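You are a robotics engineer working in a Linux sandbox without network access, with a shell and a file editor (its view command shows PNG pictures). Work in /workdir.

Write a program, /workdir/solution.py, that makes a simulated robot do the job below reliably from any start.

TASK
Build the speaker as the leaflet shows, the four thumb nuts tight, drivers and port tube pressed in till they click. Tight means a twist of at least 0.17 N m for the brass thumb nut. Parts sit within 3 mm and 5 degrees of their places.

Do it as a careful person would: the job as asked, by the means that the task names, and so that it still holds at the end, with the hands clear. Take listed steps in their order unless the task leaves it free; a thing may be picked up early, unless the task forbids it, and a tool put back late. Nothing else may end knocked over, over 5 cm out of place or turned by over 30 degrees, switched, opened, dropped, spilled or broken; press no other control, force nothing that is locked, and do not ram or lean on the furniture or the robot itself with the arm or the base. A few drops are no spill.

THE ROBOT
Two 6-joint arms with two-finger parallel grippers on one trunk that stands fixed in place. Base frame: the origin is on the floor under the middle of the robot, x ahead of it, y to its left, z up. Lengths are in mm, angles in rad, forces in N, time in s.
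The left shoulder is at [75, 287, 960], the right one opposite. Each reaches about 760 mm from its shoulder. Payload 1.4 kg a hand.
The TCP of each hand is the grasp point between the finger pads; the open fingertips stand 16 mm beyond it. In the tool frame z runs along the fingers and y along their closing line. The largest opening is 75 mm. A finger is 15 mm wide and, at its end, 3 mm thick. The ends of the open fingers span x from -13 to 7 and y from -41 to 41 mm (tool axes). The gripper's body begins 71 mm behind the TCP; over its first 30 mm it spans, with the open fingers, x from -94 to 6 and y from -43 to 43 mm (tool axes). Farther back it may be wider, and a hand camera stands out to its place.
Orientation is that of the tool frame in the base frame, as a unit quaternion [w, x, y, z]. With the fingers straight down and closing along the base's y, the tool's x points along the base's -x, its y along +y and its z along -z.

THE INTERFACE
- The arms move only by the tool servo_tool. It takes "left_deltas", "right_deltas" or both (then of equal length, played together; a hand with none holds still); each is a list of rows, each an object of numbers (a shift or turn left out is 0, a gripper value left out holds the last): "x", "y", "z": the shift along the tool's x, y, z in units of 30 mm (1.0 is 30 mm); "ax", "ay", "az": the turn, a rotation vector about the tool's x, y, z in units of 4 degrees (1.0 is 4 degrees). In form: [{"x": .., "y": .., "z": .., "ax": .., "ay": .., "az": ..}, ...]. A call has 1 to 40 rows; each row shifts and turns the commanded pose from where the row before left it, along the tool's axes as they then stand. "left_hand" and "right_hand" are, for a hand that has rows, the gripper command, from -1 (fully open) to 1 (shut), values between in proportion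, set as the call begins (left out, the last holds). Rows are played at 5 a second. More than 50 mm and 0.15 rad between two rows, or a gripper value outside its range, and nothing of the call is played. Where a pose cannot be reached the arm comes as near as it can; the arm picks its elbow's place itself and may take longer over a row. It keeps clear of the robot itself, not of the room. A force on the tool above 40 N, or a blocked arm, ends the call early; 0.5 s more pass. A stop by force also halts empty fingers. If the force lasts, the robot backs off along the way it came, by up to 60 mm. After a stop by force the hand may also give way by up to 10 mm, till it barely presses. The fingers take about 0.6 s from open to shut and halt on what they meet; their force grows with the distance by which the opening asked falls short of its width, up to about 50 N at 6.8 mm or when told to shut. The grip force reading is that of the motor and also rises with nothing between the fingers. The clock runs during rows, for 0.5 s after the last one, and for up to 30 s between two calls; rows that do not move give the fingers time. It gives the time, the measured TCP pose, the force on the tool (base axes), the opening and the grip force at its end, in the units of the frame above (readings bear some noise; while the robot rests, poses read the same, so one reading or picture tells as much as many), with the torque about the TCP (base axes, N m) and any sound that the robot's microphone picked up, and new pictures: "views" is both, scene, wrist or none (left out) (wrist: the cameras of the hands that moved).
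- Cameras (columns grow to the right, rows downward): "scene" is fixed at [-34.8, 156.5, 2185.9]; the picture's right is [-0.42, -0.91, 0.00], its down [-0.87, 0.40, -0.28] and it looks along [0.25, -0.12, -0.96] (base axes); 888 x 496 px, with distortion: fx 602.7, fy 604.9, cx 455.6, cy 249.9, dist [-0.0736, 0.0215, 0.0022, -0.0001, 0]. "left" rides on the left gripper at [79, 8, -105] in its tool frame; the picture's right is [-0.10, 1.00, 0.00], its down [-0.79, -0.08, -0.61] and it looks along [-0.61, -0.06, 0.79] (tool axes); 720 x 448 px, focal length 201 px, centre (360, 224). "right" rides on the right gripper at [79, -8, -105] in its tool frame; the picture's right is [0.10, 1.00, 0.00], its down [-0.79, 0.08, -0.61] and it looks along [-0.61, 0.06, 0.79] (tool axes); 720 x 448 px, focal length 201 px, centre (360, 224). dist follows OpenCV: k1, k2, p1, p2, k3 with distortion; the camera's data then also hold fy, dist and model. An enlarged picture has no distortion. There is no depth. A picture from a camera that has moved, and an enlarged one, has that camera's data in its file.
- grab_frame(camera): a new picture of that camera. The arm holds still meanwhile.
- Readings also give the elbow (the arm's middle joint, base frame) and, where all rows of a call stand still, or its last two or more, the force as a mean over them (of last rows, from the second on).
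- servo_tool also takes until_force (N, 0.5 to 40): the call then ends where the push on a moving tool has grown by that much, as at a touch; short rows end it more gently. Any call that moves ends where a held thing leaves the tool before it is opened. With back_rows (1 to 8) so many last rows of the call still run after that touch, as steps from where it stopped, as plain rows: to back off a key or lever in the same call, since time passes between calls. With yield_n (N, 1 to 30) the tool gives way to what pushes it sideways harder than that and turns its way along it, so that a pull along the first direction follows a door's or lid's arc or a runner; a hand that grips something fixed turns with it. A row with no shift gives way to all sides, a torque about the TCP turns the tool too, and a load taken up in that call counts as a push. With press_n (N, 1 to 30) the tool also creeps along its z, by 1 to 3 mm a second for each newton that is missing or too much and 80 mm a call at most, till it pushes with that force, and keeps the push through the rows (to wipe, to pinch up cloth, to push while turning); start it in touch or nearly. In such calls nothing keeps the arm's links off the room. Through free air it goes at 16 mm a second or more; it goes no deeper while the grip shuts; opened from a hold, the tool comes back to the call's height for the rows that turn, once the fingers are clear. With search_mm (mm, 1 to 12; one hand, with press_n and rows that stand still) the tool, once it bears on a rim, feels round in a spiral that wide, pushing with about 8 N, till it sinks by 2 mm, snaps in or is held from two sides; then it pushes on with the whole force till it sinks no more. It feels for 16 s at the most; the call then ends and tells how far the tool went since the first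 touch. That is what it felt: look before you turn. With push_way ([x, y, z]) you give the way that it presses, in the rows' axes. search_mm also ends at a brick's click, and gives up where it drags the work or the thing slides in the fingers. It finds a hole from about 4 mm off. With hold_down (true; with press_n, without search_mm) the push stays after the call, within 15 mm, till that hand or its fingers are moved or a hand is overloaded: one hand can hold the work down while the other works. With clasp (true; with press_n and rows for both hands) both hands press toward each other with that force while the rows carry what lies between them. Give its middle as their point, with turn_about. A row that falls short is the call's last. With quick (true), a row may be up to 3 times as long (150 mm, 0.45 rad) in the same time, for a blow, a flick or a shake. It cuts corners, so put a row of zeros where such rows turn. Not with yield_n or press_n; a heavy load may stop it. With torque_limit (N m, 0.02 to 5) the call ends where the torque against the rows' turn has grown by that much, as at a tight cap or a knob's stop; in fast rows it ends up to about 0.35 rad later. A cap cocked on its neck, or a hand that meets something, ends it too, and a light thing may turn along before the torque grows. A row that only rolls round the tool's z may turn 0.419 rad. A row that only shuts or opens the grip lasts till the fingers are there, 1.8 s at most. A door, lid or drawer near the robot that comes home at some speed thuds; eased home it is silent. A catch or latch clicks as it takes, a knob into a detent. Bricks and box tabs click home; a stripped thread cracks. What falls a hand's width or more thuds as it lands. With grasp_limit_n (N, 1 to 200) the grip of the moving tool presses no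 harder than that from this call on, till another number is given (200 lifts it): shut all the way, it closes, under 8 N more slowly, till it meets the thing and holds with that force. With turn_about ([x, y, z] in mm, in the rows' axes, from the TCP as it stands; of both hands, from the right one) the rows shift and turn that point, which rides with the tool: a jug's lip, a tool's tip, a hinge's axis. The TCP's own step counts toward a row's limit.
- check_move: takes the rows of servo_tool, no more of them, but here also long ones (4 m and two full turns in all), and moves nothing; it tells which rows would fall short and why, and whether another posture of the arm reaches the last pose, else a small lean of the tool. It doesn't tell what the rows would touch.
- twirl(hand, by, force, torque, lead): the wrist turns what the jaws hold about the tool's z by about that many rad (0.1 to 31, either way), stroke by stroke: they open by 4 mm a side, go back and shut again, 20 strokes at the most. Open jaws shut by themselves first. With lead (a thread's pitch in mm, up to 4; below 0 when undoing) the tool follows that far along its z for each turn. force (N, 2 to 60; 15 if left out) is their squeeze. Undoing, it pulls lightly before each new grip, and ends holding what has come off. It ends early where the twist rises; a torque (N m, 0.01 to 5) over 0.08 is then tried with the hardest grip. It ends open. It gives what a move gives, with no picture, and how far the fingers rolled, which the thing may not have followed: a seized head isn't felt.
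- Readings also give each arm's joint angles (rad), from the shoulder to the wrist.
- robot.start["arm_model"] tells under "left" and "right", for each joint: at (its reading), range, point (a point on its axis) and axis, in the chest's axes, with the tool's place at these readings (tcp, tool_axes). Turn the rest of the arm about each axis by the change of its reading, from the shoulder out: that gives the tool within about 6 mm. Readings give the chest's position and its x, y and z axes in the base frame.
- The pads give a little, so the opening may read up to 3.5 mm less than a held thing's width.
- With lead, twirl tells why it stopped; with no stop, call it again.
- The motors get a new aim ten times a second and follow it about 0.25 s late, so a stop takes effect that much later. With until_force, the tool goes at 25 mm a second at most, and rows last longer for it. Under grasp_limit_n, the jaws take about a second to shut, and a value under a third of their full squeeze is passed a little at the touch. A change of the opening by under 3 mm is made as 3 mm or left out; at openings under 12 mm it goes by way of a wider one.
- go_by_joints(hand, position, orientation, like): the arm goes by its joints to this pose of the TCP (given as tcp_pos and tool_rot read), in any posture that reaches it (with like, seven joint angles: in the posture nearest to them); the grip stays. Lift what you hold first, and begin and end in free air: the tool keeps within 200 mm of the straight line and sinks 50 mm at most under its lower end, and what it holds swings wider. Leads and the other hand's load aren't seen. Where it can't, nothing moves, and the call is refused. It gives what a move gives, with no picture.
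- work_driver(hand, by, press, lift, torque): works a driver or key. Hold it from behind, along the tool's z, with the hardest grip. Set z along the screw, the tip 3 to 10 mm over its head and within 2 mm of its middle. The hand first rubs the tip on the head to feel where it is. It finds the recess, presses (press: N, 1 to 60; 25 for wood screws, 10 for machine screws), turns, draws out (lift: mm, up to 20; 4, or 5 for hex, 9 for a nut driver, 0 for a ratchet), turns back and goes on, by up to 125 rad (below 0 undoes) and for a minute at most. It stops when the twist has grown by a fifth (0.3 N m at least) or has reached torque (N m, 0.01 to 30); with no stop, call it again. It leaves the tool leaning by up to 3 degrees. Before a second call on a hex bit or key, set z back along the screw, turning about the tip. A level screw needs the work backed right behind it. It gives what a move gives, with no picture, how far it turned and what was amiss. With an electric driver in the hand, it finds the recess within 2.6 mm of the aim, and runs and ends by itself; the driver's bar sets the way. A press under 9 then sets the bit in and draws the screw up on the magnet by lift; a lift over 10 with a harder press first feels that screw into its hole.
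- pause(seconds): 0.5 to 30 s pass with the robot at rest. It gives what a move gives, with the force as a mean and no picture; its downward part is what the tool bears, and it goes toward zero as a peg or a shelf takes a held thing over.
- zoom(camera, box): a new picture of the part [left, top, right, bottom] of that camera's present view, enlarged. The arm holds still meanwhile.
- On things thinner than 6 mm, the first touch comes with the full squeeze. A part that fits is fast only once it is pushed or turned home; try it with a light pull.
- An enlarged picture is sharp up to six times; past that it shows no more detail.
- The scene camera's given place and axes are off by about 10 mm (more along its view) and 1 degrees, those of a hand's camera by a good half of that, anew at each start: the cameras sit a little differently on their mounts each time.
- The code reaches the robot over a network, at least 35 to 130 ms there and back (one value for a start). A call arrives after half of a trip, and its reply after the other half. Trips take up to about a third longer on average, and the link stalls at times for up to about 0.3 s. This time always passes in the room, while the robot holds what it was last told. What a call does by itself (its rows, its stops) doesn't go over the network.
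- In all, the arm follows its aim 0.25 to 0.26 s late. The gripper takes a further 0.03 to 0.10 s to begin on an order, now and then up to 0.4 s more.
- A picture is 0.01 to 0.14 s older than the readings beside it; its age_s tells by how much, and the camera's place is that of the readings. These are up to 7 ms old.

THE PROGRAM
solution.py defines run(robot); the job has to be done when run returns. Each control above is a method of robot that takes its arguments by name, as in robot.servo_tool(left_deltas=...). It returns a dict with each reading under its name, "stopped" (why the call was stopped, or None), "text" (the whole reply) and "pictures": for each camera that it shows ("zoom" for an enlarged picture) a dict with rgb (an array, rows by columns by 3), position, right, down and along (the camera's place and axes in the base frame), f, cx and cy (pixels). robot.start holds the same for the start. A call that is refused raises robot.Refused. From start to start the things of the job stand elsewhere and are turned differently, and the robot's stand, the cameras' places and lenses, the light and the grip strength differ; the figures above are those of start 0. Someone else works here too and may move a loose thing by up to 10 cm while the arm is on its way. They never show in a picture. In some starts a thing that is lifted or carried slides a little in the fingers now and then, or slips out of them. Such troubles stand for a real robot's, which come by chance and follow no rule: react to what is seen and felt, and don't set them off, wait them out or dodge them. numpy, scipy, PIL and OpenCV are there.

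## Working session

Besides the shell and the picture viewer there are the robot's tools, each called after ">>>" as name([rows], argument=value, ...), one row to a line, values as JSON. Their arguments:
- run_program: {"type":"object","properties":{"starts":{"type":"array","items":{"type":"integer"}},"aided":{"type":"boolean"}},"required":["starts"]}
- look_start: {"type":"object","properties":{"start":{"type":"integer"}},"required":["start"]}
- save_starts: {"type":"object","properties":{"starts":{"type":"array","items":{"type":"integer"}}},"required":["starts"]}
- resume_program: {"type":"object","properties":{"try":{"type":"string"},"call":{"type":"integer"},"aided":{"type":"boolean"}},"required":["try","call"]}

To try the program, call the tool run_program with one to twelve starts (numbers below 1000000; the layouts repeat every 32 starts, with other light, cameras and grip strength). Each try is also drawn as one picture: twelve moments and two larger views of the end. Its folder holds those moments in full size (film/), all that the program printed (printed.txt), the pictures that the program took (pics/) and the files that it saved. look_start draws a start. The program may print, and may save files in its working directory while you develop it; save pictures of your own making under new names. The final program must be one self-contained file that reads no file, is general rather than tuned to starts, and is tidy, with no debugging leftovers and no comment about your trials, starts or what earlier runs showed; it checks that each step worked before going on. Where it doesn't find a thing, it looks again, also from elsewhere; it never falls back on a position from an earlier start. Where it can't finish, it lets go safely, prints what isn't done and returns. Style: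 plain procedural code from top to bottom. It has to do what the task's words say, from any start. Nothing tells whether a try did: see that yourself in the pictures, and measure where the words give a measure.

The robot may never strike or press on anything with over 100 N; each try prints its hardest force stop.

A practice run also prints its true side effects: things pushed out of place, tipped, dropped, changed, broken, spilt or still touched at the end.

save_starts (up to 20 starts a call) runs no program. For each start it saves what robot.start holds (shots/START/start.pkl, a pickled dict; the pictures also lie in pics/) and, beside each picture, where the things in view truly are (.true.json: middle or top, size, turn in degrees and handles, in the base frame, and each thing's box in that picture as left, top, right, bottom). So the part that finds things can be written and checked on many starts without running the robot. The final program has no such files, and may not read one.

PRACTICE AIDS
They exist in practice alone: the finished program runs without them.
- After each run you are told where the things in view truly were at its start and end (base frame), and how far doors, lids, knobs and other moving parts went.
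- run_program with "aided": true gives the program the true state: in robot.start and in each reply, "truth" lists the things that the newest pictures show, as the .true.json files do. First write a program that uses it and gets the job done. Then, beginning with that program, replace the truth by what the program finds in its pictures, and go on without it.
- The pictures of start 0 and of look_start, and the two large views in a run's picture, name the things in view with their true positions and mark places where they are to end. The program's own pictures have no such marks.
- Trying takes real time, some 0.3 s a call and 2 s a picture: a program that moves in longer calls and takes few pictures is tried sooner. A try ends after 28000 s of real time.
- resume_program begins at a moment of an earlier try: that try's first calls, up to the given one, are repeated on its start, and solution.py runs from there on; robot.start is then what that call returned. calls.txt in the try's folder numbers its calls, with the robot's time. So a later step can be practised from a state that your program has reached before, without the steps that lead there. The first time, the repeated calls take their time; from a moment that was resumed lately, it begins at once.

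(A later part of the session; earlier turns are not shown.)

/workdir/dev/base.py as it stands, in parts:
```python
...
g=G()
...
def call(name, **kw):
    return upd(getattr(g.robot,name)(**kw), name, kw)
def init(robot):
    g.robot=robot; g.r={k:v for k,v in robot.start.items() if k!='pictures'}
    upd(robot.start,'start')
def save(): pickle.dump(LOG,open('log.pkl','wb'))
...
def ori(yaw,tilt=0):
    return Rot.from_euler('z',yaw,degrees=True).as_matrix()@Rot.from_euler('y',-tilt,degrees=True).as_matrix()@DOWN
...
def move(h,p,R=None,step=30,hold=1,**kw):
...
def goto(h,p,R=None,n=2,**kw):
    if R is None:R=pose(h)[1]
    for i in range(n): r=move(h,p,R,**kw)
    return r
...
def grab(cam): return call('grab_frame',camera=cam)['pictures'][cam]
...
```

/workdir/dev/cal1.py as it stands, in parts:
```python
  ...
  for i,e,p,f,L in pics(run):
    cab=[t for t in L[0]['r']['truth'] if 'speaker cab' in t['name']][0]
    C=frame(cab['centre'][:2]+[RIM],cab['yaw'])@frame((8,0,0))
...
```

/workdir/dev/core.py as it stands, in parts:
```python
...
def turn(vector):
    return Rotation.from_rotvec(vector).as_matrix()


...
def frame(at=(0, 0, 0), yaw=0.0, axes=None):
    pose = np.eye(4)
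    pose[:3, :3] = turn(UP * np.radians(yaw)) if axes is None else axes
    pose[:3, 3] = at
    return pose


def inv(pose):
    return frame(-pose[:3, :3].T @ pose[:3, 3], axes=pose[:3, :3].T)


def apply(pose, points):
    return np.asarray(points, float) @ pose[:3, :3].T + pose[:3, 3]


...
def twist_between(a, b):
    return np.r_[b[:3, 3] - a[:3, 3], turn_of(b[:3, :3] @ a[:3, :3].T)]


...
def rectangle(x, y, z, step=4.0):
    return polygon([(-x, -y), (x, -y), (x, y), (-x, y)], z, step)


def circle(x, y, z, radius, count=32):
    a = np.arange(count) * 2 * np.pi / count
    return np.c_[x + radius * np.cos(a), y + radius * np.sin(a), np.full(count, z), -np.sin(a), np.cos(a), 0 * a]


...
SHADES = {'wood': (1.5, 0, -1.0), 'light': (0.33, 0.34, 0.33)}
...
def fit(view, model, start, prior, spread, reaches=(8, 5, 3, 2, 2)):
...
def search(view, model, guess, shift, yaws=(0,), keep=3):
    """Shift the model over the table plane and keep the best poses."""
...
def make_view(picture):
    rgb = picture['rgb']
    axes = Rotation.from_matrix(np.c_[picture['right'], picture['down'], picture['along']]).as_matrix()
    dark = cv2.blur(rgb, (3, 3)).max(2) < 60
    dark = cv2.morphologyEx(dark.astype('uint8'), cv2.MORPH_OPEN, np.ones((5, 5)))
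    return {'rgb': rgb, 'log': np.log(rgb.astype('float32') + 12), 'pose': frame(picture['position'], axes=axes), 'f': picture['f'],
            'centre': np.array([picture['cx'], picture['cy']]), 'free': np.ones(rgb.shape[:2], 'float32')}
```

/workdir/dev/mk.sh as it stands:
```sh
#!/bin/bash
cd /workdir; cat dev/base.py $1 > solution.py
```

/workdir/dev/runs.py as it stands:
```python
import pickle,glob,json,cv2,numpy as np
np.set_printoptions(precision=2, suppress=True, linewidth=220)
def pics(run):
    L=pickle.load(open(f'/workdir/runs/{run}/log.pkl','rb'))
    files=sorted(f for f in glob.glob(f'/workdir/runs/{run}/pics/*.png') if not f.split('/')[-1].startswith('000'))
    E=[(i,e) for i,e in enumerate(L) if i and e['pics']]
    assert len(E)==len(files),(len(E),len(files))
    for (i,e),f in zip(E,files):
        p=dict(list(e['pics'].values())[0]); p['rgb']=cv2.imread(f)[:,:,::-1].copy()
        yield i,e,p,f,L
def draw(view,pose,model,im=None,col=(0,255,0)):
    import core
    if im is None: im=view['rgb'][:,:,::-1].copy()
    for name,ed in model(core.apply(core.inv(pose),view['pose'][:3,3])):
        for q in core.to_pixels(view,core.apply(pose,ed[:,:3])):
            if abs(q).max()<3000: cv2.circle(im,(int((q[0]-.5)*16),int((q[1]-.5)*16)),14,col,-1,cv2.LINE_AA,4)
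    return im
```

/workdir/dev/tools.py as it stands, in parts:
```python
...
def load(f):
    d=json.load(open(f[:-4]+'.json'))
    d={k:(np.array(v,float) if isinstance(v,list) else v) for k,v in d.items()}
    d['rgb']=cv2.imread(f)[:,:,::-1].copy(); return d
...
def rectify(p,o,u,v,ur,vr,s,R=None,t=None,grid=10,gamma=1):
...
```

```bash
cd /workdir/dev
cat > truth.py <<'E'
import json,numpy as np
def truth(s):
    T={}
    for c in ['scene','left','right']:
        for t in json.load(open(f'/workdir/shots/{s%32}/pics/000_{c}.true.json'))['things']:
            T.setdefault((t['name'],tuple(t['centre'])),t)
    return list(T.values())
def one(T,n): return [t for t in T if n in t['name']]
E
python3 - <<'E'
from core import *; from truth import *
import matplotlib
E
python3 - <<'E'
from core import *; from truth import *
ims=[]
for s in range(32):
    T=truth(s); cab=one(T,'speaker cab')[0]; C=frame(cab['centre'][:2]+[0],cab['yaw'])@frame((8,0,0))
    L,R=np.array([60,300,0]),np.array([60,-300,0])
    st=apply(C,[(a*124,b*39,0) for a in(-1,1) for b in (-1,1)])
    dl,dr=np.linalg.norm(st-L,axis=1),np.linalg.norm(st-R,axis=1)
    ins=np.linalg.norm(apply(C,[(x,0,0) for x in(-95,-44,0,50)])-L,axis=1)
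    hol=np.linalg.norm(apply(C,[(x,0,0) for x in(-85,-28,28,88)])-R,axis=1)
    print(s,'stud best',int(np.minimum(dl,dr).max()),'R',int(dr.max()),'inside L',int(ins.max()),'holes R',int(hol.max()),end=' | ' if s%2==0 else '\n')
    im=np.full((300,560,3),255,'uint8'); px=lambda P:np.int32(np.c_[280-P[:,1]*.42,330-P[:,0]*.42])
    for t in T:
        F=frame(t['centre'],t['yaw']); a,b,_=np.array(t['size'])/2
        cv2.polylines(im,[px(apply(F,[(-a,-b,0),(a,-b,0),(a,b,0),(-a,b,0)]))],True,(0,0,255) if 'speaker cab' in t['name'] else (0,0,0),1)
    cv2.circle(im,tuple(map(int,px(apply(C,[(-148,0,0)]))[0])),4,(0,0,255),-1)
    for B in (L,R): cv2.circle(im,tuple(map(int,px(B[None])[0])),int(475*.42),(255,160,0),1)
    cv2.putText(im,str(s),(5,20),0,.7,(0,0,0),2); ims.append(im[:270,40:540])
cv2.imwrite('a.png',cv2.resize(np.vstack([np.hstack(ims[i:i+4]) for i in range(0,32,4)]),None,fx=.8,fy=.8,interpolation=cv2.INTER_AREA))
E
```

```text
0 stud best 581 R 642 inside L 509 holes R 590 | 1 stud best 475 R 540 inside L 545 holes R 485
2 stud best 552 R 634 inside L 511 holes R 579 | 3 stud best 537 R 623 inside L 464 holes R 579
4 stud best 512 R 561 inside L 489 holes R 506 | 5 stud best 391 R 439 inside L 558 holes R 386
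6 stud best 504 R 642 inside L 548 holes R 587 | 7 stud best 541 R 615 inside L 599 holes R 560
8 stud best 601 R 699 inside L 557 holes R 646 | 9 stud best 518 R 542 inside L 597 holes R 487
10 stud best 518 R 518 inside L 544 holes R 473 | 11 stud best 635 R 652 inside L 612 holes R 597
12 stud best 588 R 636 inside L 527 holes R 583 | 13 stud best 564 R 677 inside L 543 holes R 622
14 stud best 503 R 624 inside L 472 holes R 574 | 15 stud best 604 R 729 inside L 604 holes R 674
16 stud best 571 R 585 inside L 527 holes R 542 | 17 stud best 412 R 520 inside L 503 holes R 465
18 stud best 507 R 655 inside L 424 holes R 603 | 19 stud best 593 R 648 inside L 571 holes R 593
20 stud best 531 R 531 inside L 510 holes R 477 | 21 stud best 499 R 499 inside L 546 holes R 446
22 stud best 552 R 658 inside L 469 holes R 605 | 23 stud best 530 R 560 inside L 602 holes R 506
24 stud best 653 R 669 inside L 650 holes R 619 | 25 stud best 524 R 624 inside L 565 holes R 569
26 stud best 567 R 567 inside L 617 holes R 512 | 27 stud best 547 R 560 inside L 554 holes R 509
28 stud best 547 R 684 inside L 464 holes R 631 | 29 stud best 532 R 712 inside L 485 holes R 660
30 stud best 471 R 604 inside L 507 holes R 549 | 31 stud best 565 R 574 inside L 485 holes R 527Traceback (most recent call last):
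  File "<stdin>", line 2, in <module>
ModuleNotFoundError: No module named 'matplotlib'
```

View /workdir/dev/a.png

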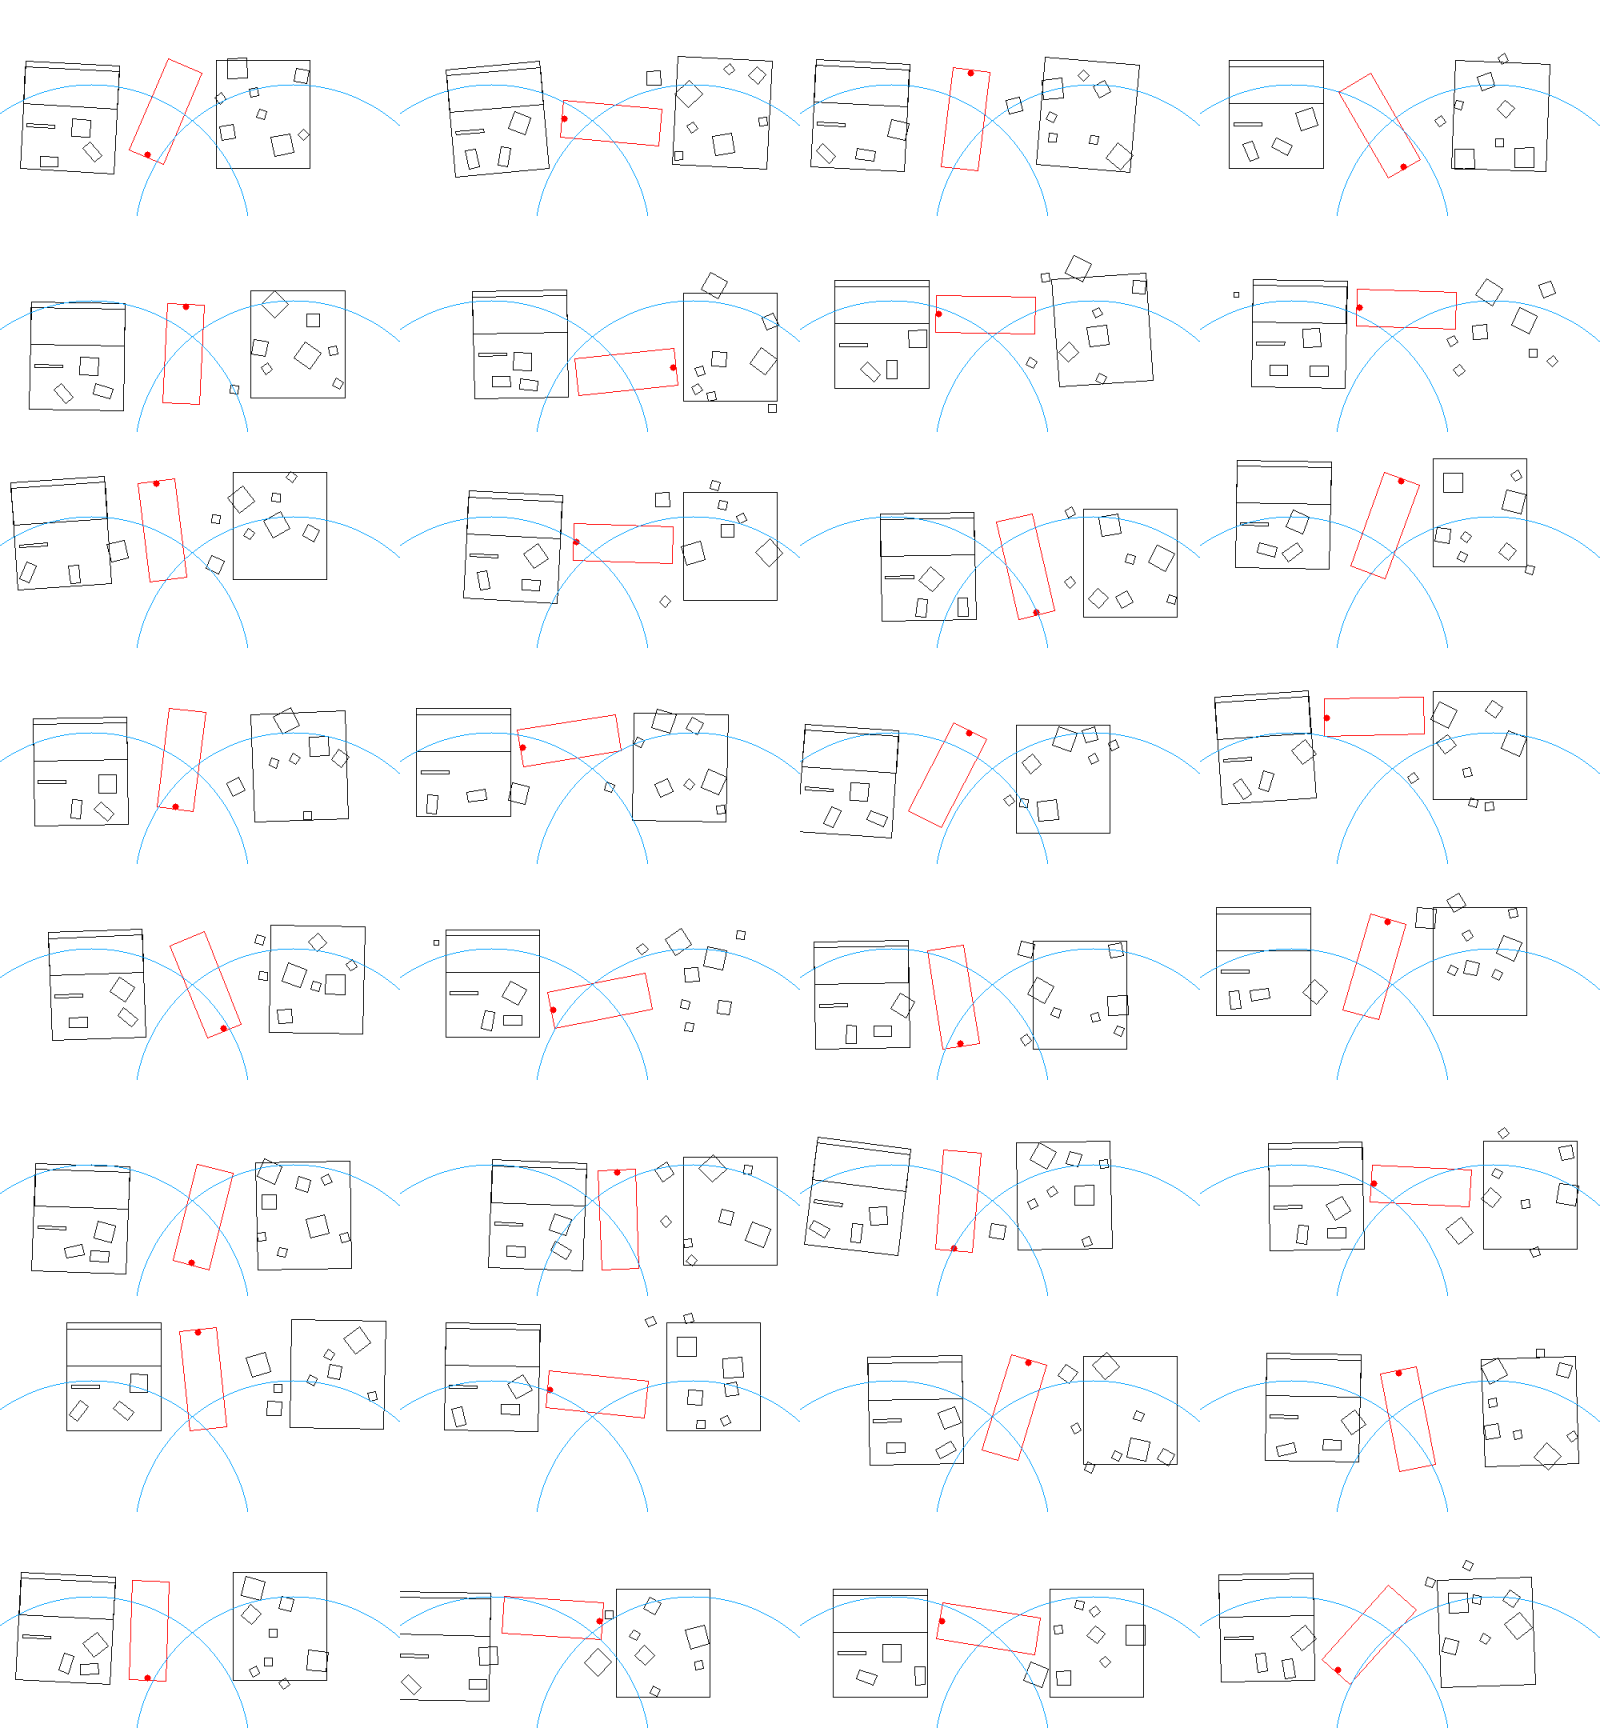

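```bash
cd /workdir/dev; cat > cmdtrack.py <<'E'
from core import *; from runs import *
import sys
def rd(s,h):
    q=s[h+'_tool_rot']; return frame(s[h+'_tcp_pos'],axes=Rotation.from_quat(q[1:]+q[:1]).as_matrix())
L=pickle.load(open(f'../runs/{sys.argv[1]}/log.pkl','rb')); h=sys.argv[2]
cmd=rd(L[0]['state'],h); out=[]
for e in L[1:]:
    if e['name']=='servo_tool' and h+'_deltas' in e['kw']:
        for r in e['kw'][h+'_deltas']:
            cmd=cmd@frame([30*r.get(k,0) for k in 'xyz'],axes=turn(np.radians([4*r.get(k,0) for k in ('ax','ay','az')])))
        d=twist_between(cmd,rd(e['state'],h)); out.append(np.r_[d[:3],np.degrees(d[3:]),len(e['kw'][h+'_deltas']),e['state'][h+'_force']])
print(np.array(out)[int(sys.argv[3]):int(sys.argv[4])])
E
python3 cmdtrack.py 010_start4 left 0 16; python3 cmdtrack.py 006_start7 left 0 24;python3 cmdtrack.py 009_start21 left 8 20
```

```text
[[ -2.27   2.03   3.63   0.01   0.28  -0.12  10.    -1.7    2.6   -0.6 ]
 [  0.55   0.83  -1.79   0.36   0.05   0.78  12.     1.4   -0.5   -0.3 ]
 [ -1.77  -1.56  -8.51  -0.9   -2.02  -9.57  18.     1.6   -2.6    1.6 ]
 [ 15.43 -14.38  -8.48  -0.54  -1.85  -9.08  19.    -1.8    0.7   -0.9 ]
 [ 15.76 -12.96  -9.67  -0.46  -1.66  -8.81   2.    -1.7    0.9   -0.6 ]
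 [  7.04  -5.85  -8.9   -1.23  -1.58  -9.38  13.    -4.4    3.9   -1.6 ]
 [ -0.63  -0.25 -13.63  -0.11  -1.44  -8.73   4.    -1.5    1.1   -0.5 ]
 [  0.03  -3.07 -11.72  -0.75  -1.41  -9.1    3.     1.    -2.7    1.2 ]
 [ 16.5   -5.18 -12.41  -0.79  -1.83  -9.75   9.     1.3   -0.8    0.2 ]
 [ 14.47  -3.97 -10.32  -0.82  -2.22  -9.68   2.    -1.9    1.5   -0.7 ]
 [-12.21   8.72 -10.56  -0.66  -1.28  -8.72   9.    -1.4    1.4   -1.5 ]
 [ 11.94   0.13 -12.11  -0.7   -1.17  -8.92  15.    -0.9    0.5    0.1 ]
 [ 19.11  -2.91 -12.83  -0.55  -0.95  -9.86  19.     1.3   -0.6    0.9 ]
 [  2.99  -3.27  -8.26  -1.2   -1.11  -8.78  10.    -0.9    1.1    0.2 ]
 [  2.8   -3.97  -8.87  -1.08  -1.4   -8.89   2.     0.     2.2    0.3 ]
 [ -5.3  -11.46  -7.28  -0.68  -1.79  -8.78  15.    -1.6    1.5   -1.3 ]]
[[-2.5   1.5  -0.1   0.   -0.23  0.11  7.   -2.    0.2  -1.4 ]
 [-0.9   1.4  -0.79  0.   -0.11  0.11  2.   -1.6   1.   -1.4 ]
 [ 0.6   1.7  -0.99  0.    0.    0.11  2.   -1.1   0.6  -0.1 ]
 [ 1.    1.   -1.69  0.12  0.34 -0.    2.    1.6   0.5   0.7 ]
 [ 1.    1.   -1.69  0.12  0.34 -0.    2.    1.4  -0.5   0.8 ]
 [ 1.    1.   -1.69  0.12  0.34 -0.    2.    1.9   0.    0.  ]
 [ 0.5   1.2  -1.89  0.12  0.34 -0.    1.    2.1  -0.1   1.2 ]
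 [ 0.7   1.89 -1.29  0.12  0.34  0.23  1.    5.9  -0.5   1.2 ]
 [ 1.1   0.59 -1.49  0.12  0.34  0.11  1.    1.7   0.    0.1 ]
 [ 0.2   0.99 -1.69  0.12  0.46  0.11  1.    1.8   0.8   0.5 ]
 [ 0.8   0.59 -1.19  0.12  0.34  0.11  1.    1.2   0.7   2.5 ]
 [ 1.2   0.69 -0.99  0.12  0.46  0.11  1.    1.9  -0.5   1.3 ]
 [ 0.3   1.18 -0.89  0.12  0.57  0.11  1.    1.7   0.    0.2 ]
 [ 0.6   0.78 -0.79  0.12  0.57  0.11  1.    1.3   0.3   0.4 ]
 [-0.4   0.88 -0.89  0.12  0.57  0.11  1.    0.1  -0.8   1.1 ]
 [-1.4   0.49 -0.89  0.12  0.57  0.11  1.   -1.1   0.8  -1.5 ]
 [-0.9   1.59  0.31  0.12  0.23  0.23  1.    2.6   0.    0.1 ]
 [-0.9   0.89  0.51  0.11  0.11  0.11  1.   -1.7   0.3  -0.3 ]
 [-0.8   0.39  0.51  0.    0.    0.11  1.   -4.4   0.5  -1.5 ]
 [-0.6   0.99  0.51  0.   -0.11  0.23  1.   -5.4   1.1  -1.3 ]
 [-0.2   0.6   0.41  0.   -0.11  0.23  1.   -6.1   0.6  -2.2 ]
 [-0.7   0.2   0.81  0.    0.    0.11  1.   -1.8  -0.1  -0.7 ]
 [-0.6  -0.1  -0.09  0.11 -0.    0.23  1.   -2.2   1.   -1.4 ]
 [-0.1  -0.4   0.81  0.   -0.11  0.34  1.   -4.2   0.4  -1.1 ]]
[[  15.41 -178.27  -34.8    -0.33   -1.44    0.91    8.     -5.4     6.8    -2.8 ]
 [  15.61 -177.98  -34.62   -0.54   -1.42    0.66    2.     -1.9     4.1    -1.9 ]
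 [  -5.71 -178.27  -23.29   -0.67   -0.21    0.88    4.      1.2    -1.4     0.2 ]
 [ -21.88 -176.54  -19.01   -0.81    0.9     1.1     2.     -1.1     1.2     0.2 ]
 [ -17.13 -175.45  -22.47   -0.06    0.6     1.54   15.     -0.1     0.9    -0.8 ]
 [ -16.44 -175.28  -24.62    0.12    0.66    1.29    2.      0.5    -0.9    -0.3 ]
 [ -16.23 -177.27  -22.8    -0.1     0.57    1.45    7.      1.3    -2.2     1.2 ]
 [ -16.95 -176.08  -21.9    -0.22    0.53    1.61    2.      1.2    -2.2     0.4 ]
 [ -16.2  -177.71  -11.97   -1.15   -0.94    0.91    6.     -0.2    -0.4     1.4 ]
 [ -18.91 -177.65  -19.6    -0.41    0.22    0.57    2.      0.      0.1    -0.5 ]
 [ -17.29 -178.98  -23.19   -0.63    0.68    0.92   16.     -1.5     2.8    -0.9 ]
 [ -18.24 -177.75  -24.67   -0.29    1.02    0.92    2.     -0.1    -0.1    -0.1 ]]
```

```bash
cd /workdir
cat > dev/e5.py <<'E'
def run(robot):
    init(robot)
    import builtins
    goto('right',[200,-560,1050],ori(0))
    h='left'
    goto(h,[330,150,950],ori(-30))
    goto(h,[375,80,900],ori(-3))
    goto(h,[375,80,805],ori(-3),left_hand=-0.3)
    r=call('servo_tool',left_deltas=[{'x':0}]*5,left_hand=1); print(r['text'][:300]); grab(h)
    for x in (365,355,345):
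        move(h,[x,80,805],ori(-3),step=5)
    move(h,[345,80,805],ori(-20),step=5); print(g.r['left_wrist_torque']); grab(h)
    for z in (810,815,825,835):
        move(h,[345,80,z],ori(-20),step=5); print(call('pause',seconds=1)['left_force'],g.r['left_wrist_torque'])
    grab(h); grab('scene')
    move(h,[345,80,805],ori(-20),step=5)
    r=call('servo_tool',left_deltas=[{'x':0}]*5,left_hand=-.3)
    goto(h,[345,80,900],ori(-20))
    save()
E
dev/mk.sh dev/e5.py
```

```text
(no output)
```

>>> run_program(starts=[4], aided=true)

```text
start 4: the program ran to its end; ended at 38 s after 29 calls; force stops 0; side effects: none; picture: runs/011_start4/film.png
truly, at the start (base frame, mm): speaker cabinet middle [375.0, 25.0, 794.0], turned 177.0 degrees; crossover middle [338.0, 306.0, 770.0], turned -91.0 degrees; window brace middle [339.0, 426.0, 782.0], turned -91.0 degrees; damping pad middle [257.0, 382.0, 768.0], turned -49.0 degrees; damping pad middle [264.0, 265.0, 768.0], turned 164.0 degrees; speaker baffle middle [456.0, 340.0, 768.0], turned -91.0 degrees; woofer middle [523.0, -246.0, 768.0], turned -45.0 degrees; woofer middle [371.0, -343.0, 768.0], turned 145.0 degrees; tweeter middle [393.0, -202.0, 761.0], turned 170.0 degrees; port tube middle [475.0, -360.0, 765.0], turned -180.0 degrees; brass thumb nut middle [269.0, -127.0, 747.0], turned -96.0 degrees; brass thumb nut middle [331.0, -222.0, 755.0], turned 37.0 degrees; brass thumb nut middle [286.0, -435.0, 755.0], turned 60.0 degrees; brass thumb nut middle [385.0, -420.0, 755.0], turned 102.0 degrees; cabinet parts board middle [368.0, 341.0, 753.0], turned -91.0 degrees; driver parts board middle [404.0, -316.0, 746.0], turned -90.0 degrees
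truly, at the end (base frame, mm): speaker cabinet middle [336.0, 38.0, 794.0], turned 157.0 degrees; crossover middle [338.0, 306.0, 770.0], turned -91.0 degrees; window brace middle [339.0, 426.0, 782.0], turned -91.0 degrees; damping pad middle [257.0, 382.0, 768.0], turned -49.0 degrees; speaker baffle middle [456.0, 340.0, 768.0], turned -91.0 degrees; woofer middle [523.0, -246.0, 768.0], turned -45.0 degrees; woofer middle [371.0, -343.0, 768.0], turned 145.0 degrees; tweeter middle [393.0, -202.0, 761.0], turned 170.0 degrees; port tube middle [475.0, -360.0, 765.0], turned -180.0 degrees; brass thumb nut middle [269.0, -127.0, 747.0], turned -96.0 degrees; brass thumb nut middle [331.0, -222.0, 755.0], turned 37.0 degrees; brass thumb nut middle [286.0, -435.0, 755.0], turned 60.0 degrees; brass thumb nut middle [385.0, -420.0, 755.0], turned 102.0 degrees; cabinet parts board middle [368.0, 341.0, 753.0], turned -91.0 degrees; speaker leaflet middle [683.0, 13.0, 873.0], turned -89.0 degrees; driver parts board middle [404.0, -316.0, 746.0], turned -90.0 degrees
t2.6 right to [ 200. -560. 1050.] err [ 23.9  72.4 -15.5] [-0.69  0.   -0.11] F [-1.8, 2.6, -2.0] w 75.1
t3.4 right to [ 200. -560. 1050.] err [ 19.2  56.9 -14.9] [-0.69  0.    0.  ] F [-2.4, 2.7, -3.2] w 75.1
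t5.9 left to [330. 150. 950.] err [-1.6  2.5  2.9] [-0.06 -0.22 -0.02] F [-1.9, 2.1, -0.9] w 75.1
t6.9 left to [330. 150. 950.] err [-0.6 -0.7 -0.8] [ 0.06  0.22 -0.02] F [-0.5, 1.0, -0.7] w 75.1
t8.4 left to [375.  80. 900.] err [ 0.6  1.4 -1.3] [ 0.12  0.11 -0.32] F [-1.2, 1.9, -0.7] w 75.1
t9.4 left to [375.  80. 900.] err [ 1.9 -1.2 -0.7] [-0.   -0.11  0.14] F [-2.1, 0.6, -0.4] w 75.1
t10.9 left to [375.  80. 805.] err [ 1.7 -2.1  3.6] [-0.24 -0.34  0.25] F [-0.1, 0.0, 0.6] w 49.0
t11.9 left to [375.  80. 805.] err [-1.8  0.5 -1.9] [0.12 0.11 0.14] F [-0.3, 0.6, 0.2] w 49.0
time_s: 13.7
left_tcp_pos: [373.9, 72.1, 802.9]
left_tool_rot: [-0.002, 0.017, 1.0, -0.014]
left_force: [0.7, -1.6, 0.9]
left_mean force: [-0.02, -2.02, 0.6]
left_wrist_torque: [0.16, 0.0, 0.24]
left_width: 19.0
left_grasp_force: 51.8
left_joint angles: [0.56, 0.733, 0.0, 1.543, 0.853, 1.545, 0.525]
t15.1 left to [365.  80. 805.] err [ 7.6 -6.9 -2.1] [-1.52 -1.11  1.51] F [3.0, -3.6, 0.0] w 19.0
t16.7 left to [355.  80. 805.] err [12.2 -0.6 -2.2] [-0.53 -2.62  0.13] F [5.1, -3.2, -1.6] w 19.0
t18.4 left to [345.  80. 805.] err [ 8.1  3.9 -0.8] [ 0.52 -1.85  0.02] F [4.5, -0.3, -2.7] w 19.0
t19.8 left to [345.  80. 805.] err [-9.1  7.3  1.2] [ 1.97  1.28 -0.28] F [0.7, 0.8, -3.8] w 19.0
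[-0.06, -0.12, 0.31]
t21.2 left to [345.  80. 810.] err [-8.8  7.2 -3.2] [ 2.09  1.96 -0.87] F [3.0, -2.1, -5.2] w 19.0
[-0.1, -0.1, -3.9] [0.1, -0.13, 0.18]
t24.1 left to [345.  80. 815.] err [-8.4  7.  -8. ] [ 2.07  1.85 -0.87] F [-0.1, 0.3, -7.2] w 19.0
[-0.7, -0.4, -7.6] [0.28, -0.08, 0.05]
t27.4 left to [345.  80. 825.] err [-1.1  1.4 -5.8] [ 0.31  0.41 -0.51] F [-0.5, 1.4, -7.7] w 19.0
[0.0, -0.6, -8.2] [0.34, -0.17, -0.02]
t30.5 left to [345.  80. 835.] err [ 0.4 -0.2 -0.1] [-0.04 -0.23 -0.15] F [-0.3, -0.1, -8.4] w 19.0
[1.0, -0.7, -8.2] [0.33, -0.17, 0.0]
t34.2 left to [345.  80. 805.] err [ 0.  -1.1  6.7] [-0.17 -0.32 -0.28] F [-5.9, 4.1, -7.3] w 19.0
t37.3 left to [345.  80. 900.] err [ 1.8 -1.8  6.5] [-1.17 -0.72  0.19] F [-3.6, 2.2, -1.8] w 49.0
t38.2 left to [345.  80. 900.] err [ 1.3 -2.1  6.1] [-0.68 -0.58 -0.15] F [-0.1, 0.4, 0.7] w 49.0
```

```bash
cd /workdir/dev
cat > meas1.py <<'E'
from core import *; from runs import *; import core, tools
core.SHADES.update(white=(0,0.3,0.7),orange=(1.5,-1.0,-.5))
P={f[-12:-4]:p for i,e,p,f,L in pics('009_start21')}
ims=[]
def rect(v,pose,ur,vr,s,z=0,grid=10):
    T=inv(pose)@v['pose']; p=dict(rgb=v['rgb'],f=v['f'],cx=v['centre'][0],cy=v['centre'][1])
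    return tools.rectify(p,[0,0,z],[1,0,0],[0,1,0],ur,vr,s,T[:3,:3],T[:3,3],grid=grid)
def best(v,m,G,shift,yaws,spread,reaches=(12,10,8,5,3,2,2)):
    rs=[fit(v,m,s,G,spread,reaches) for s in search(v,m,G,shift,yaws,4)]
    return max(rs,key=lambda r:r['count'])
if __name__=='__main__':
  m=lambda eye:[('white',rectangle(139.5,54.5,0))]
  v=make_view(P['070_zoom']); r=best(v,m,frame((471,158,774),-92),45,(-4,0,4),[30,30,30,6,6,6]); print(r['count'],r['share'],r['pose'])
  ims.append(rect(v,r['pose'],(-150,150),(-62,62),5,grid=5))
  m=lambda eye:[('orange',rectangle(27,26,0,2))]
  row=[]
  P6={f[-12:-4]:p for i,e,p,f,L in pics('006_start7')}
  for p,G in ((P['090_zoom'],frame((355,94,758),-108)),(P['094_zoom'],frame((355,94,758),-108)),(P6['067_zoom'],frame((423,239,758),3))):
    v=make_view(p); r=best(v,m,G,35,(-8,-4,0,4,8),[30,30,30,10,10,6],(20,15,12,10,8,5,3,2,2)); print(r['count'],r['share'],r['pose'],inv(r['pose'])@v['pose'][:,3])
    row.append(rect(v,r['pose'],(-35.7,35.7),(-35,35),7,grid=5)[:,:500])
  ims.append(np.hstack(row))
  cv2.imwrite('a.png',np.vstack(ims))
E
python3 meas1.py
```

```text
154 0.8020833333333334 [[ -0.03   1.     0.04 456.53]
 [ -1.    -0.03   0.01 170.62]
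 [  0.01  -0.04   1.   772.62]
 [  0.     0.     0.     1.  ]]
104 0.9811320754716981 [[ -0.3    0.95   0.08 341.03]
 [ -0.95  -0.29  -0.15 102.34]
 [ -0.12  -0.12   0.99 756.39]
 [  0.     0.     0.     1.  ]] [ 20.14 -42.   198.23   1.  ]
79 0.7452830188679245 [[ -0.29   0.96   0.05 342.96]
 [ -0.95  -0.28  -0.15 109.  ]
 [ -0.13  -0.09   0.99 760.28]
 [  0.     0.     0.     1.  ]] [-102.43 -110.69  184.03    1.  ]
100 0.9433962264150944 [[  1.    -0.07  -0.04 430.02]
 [  0.08   1.     0.02 238.68]
 [  0.04  -0.02   1.   748.82]
 [  0.     0.     0.     1.  ]] [-79.23  11.01 188.66   1.  ]
```

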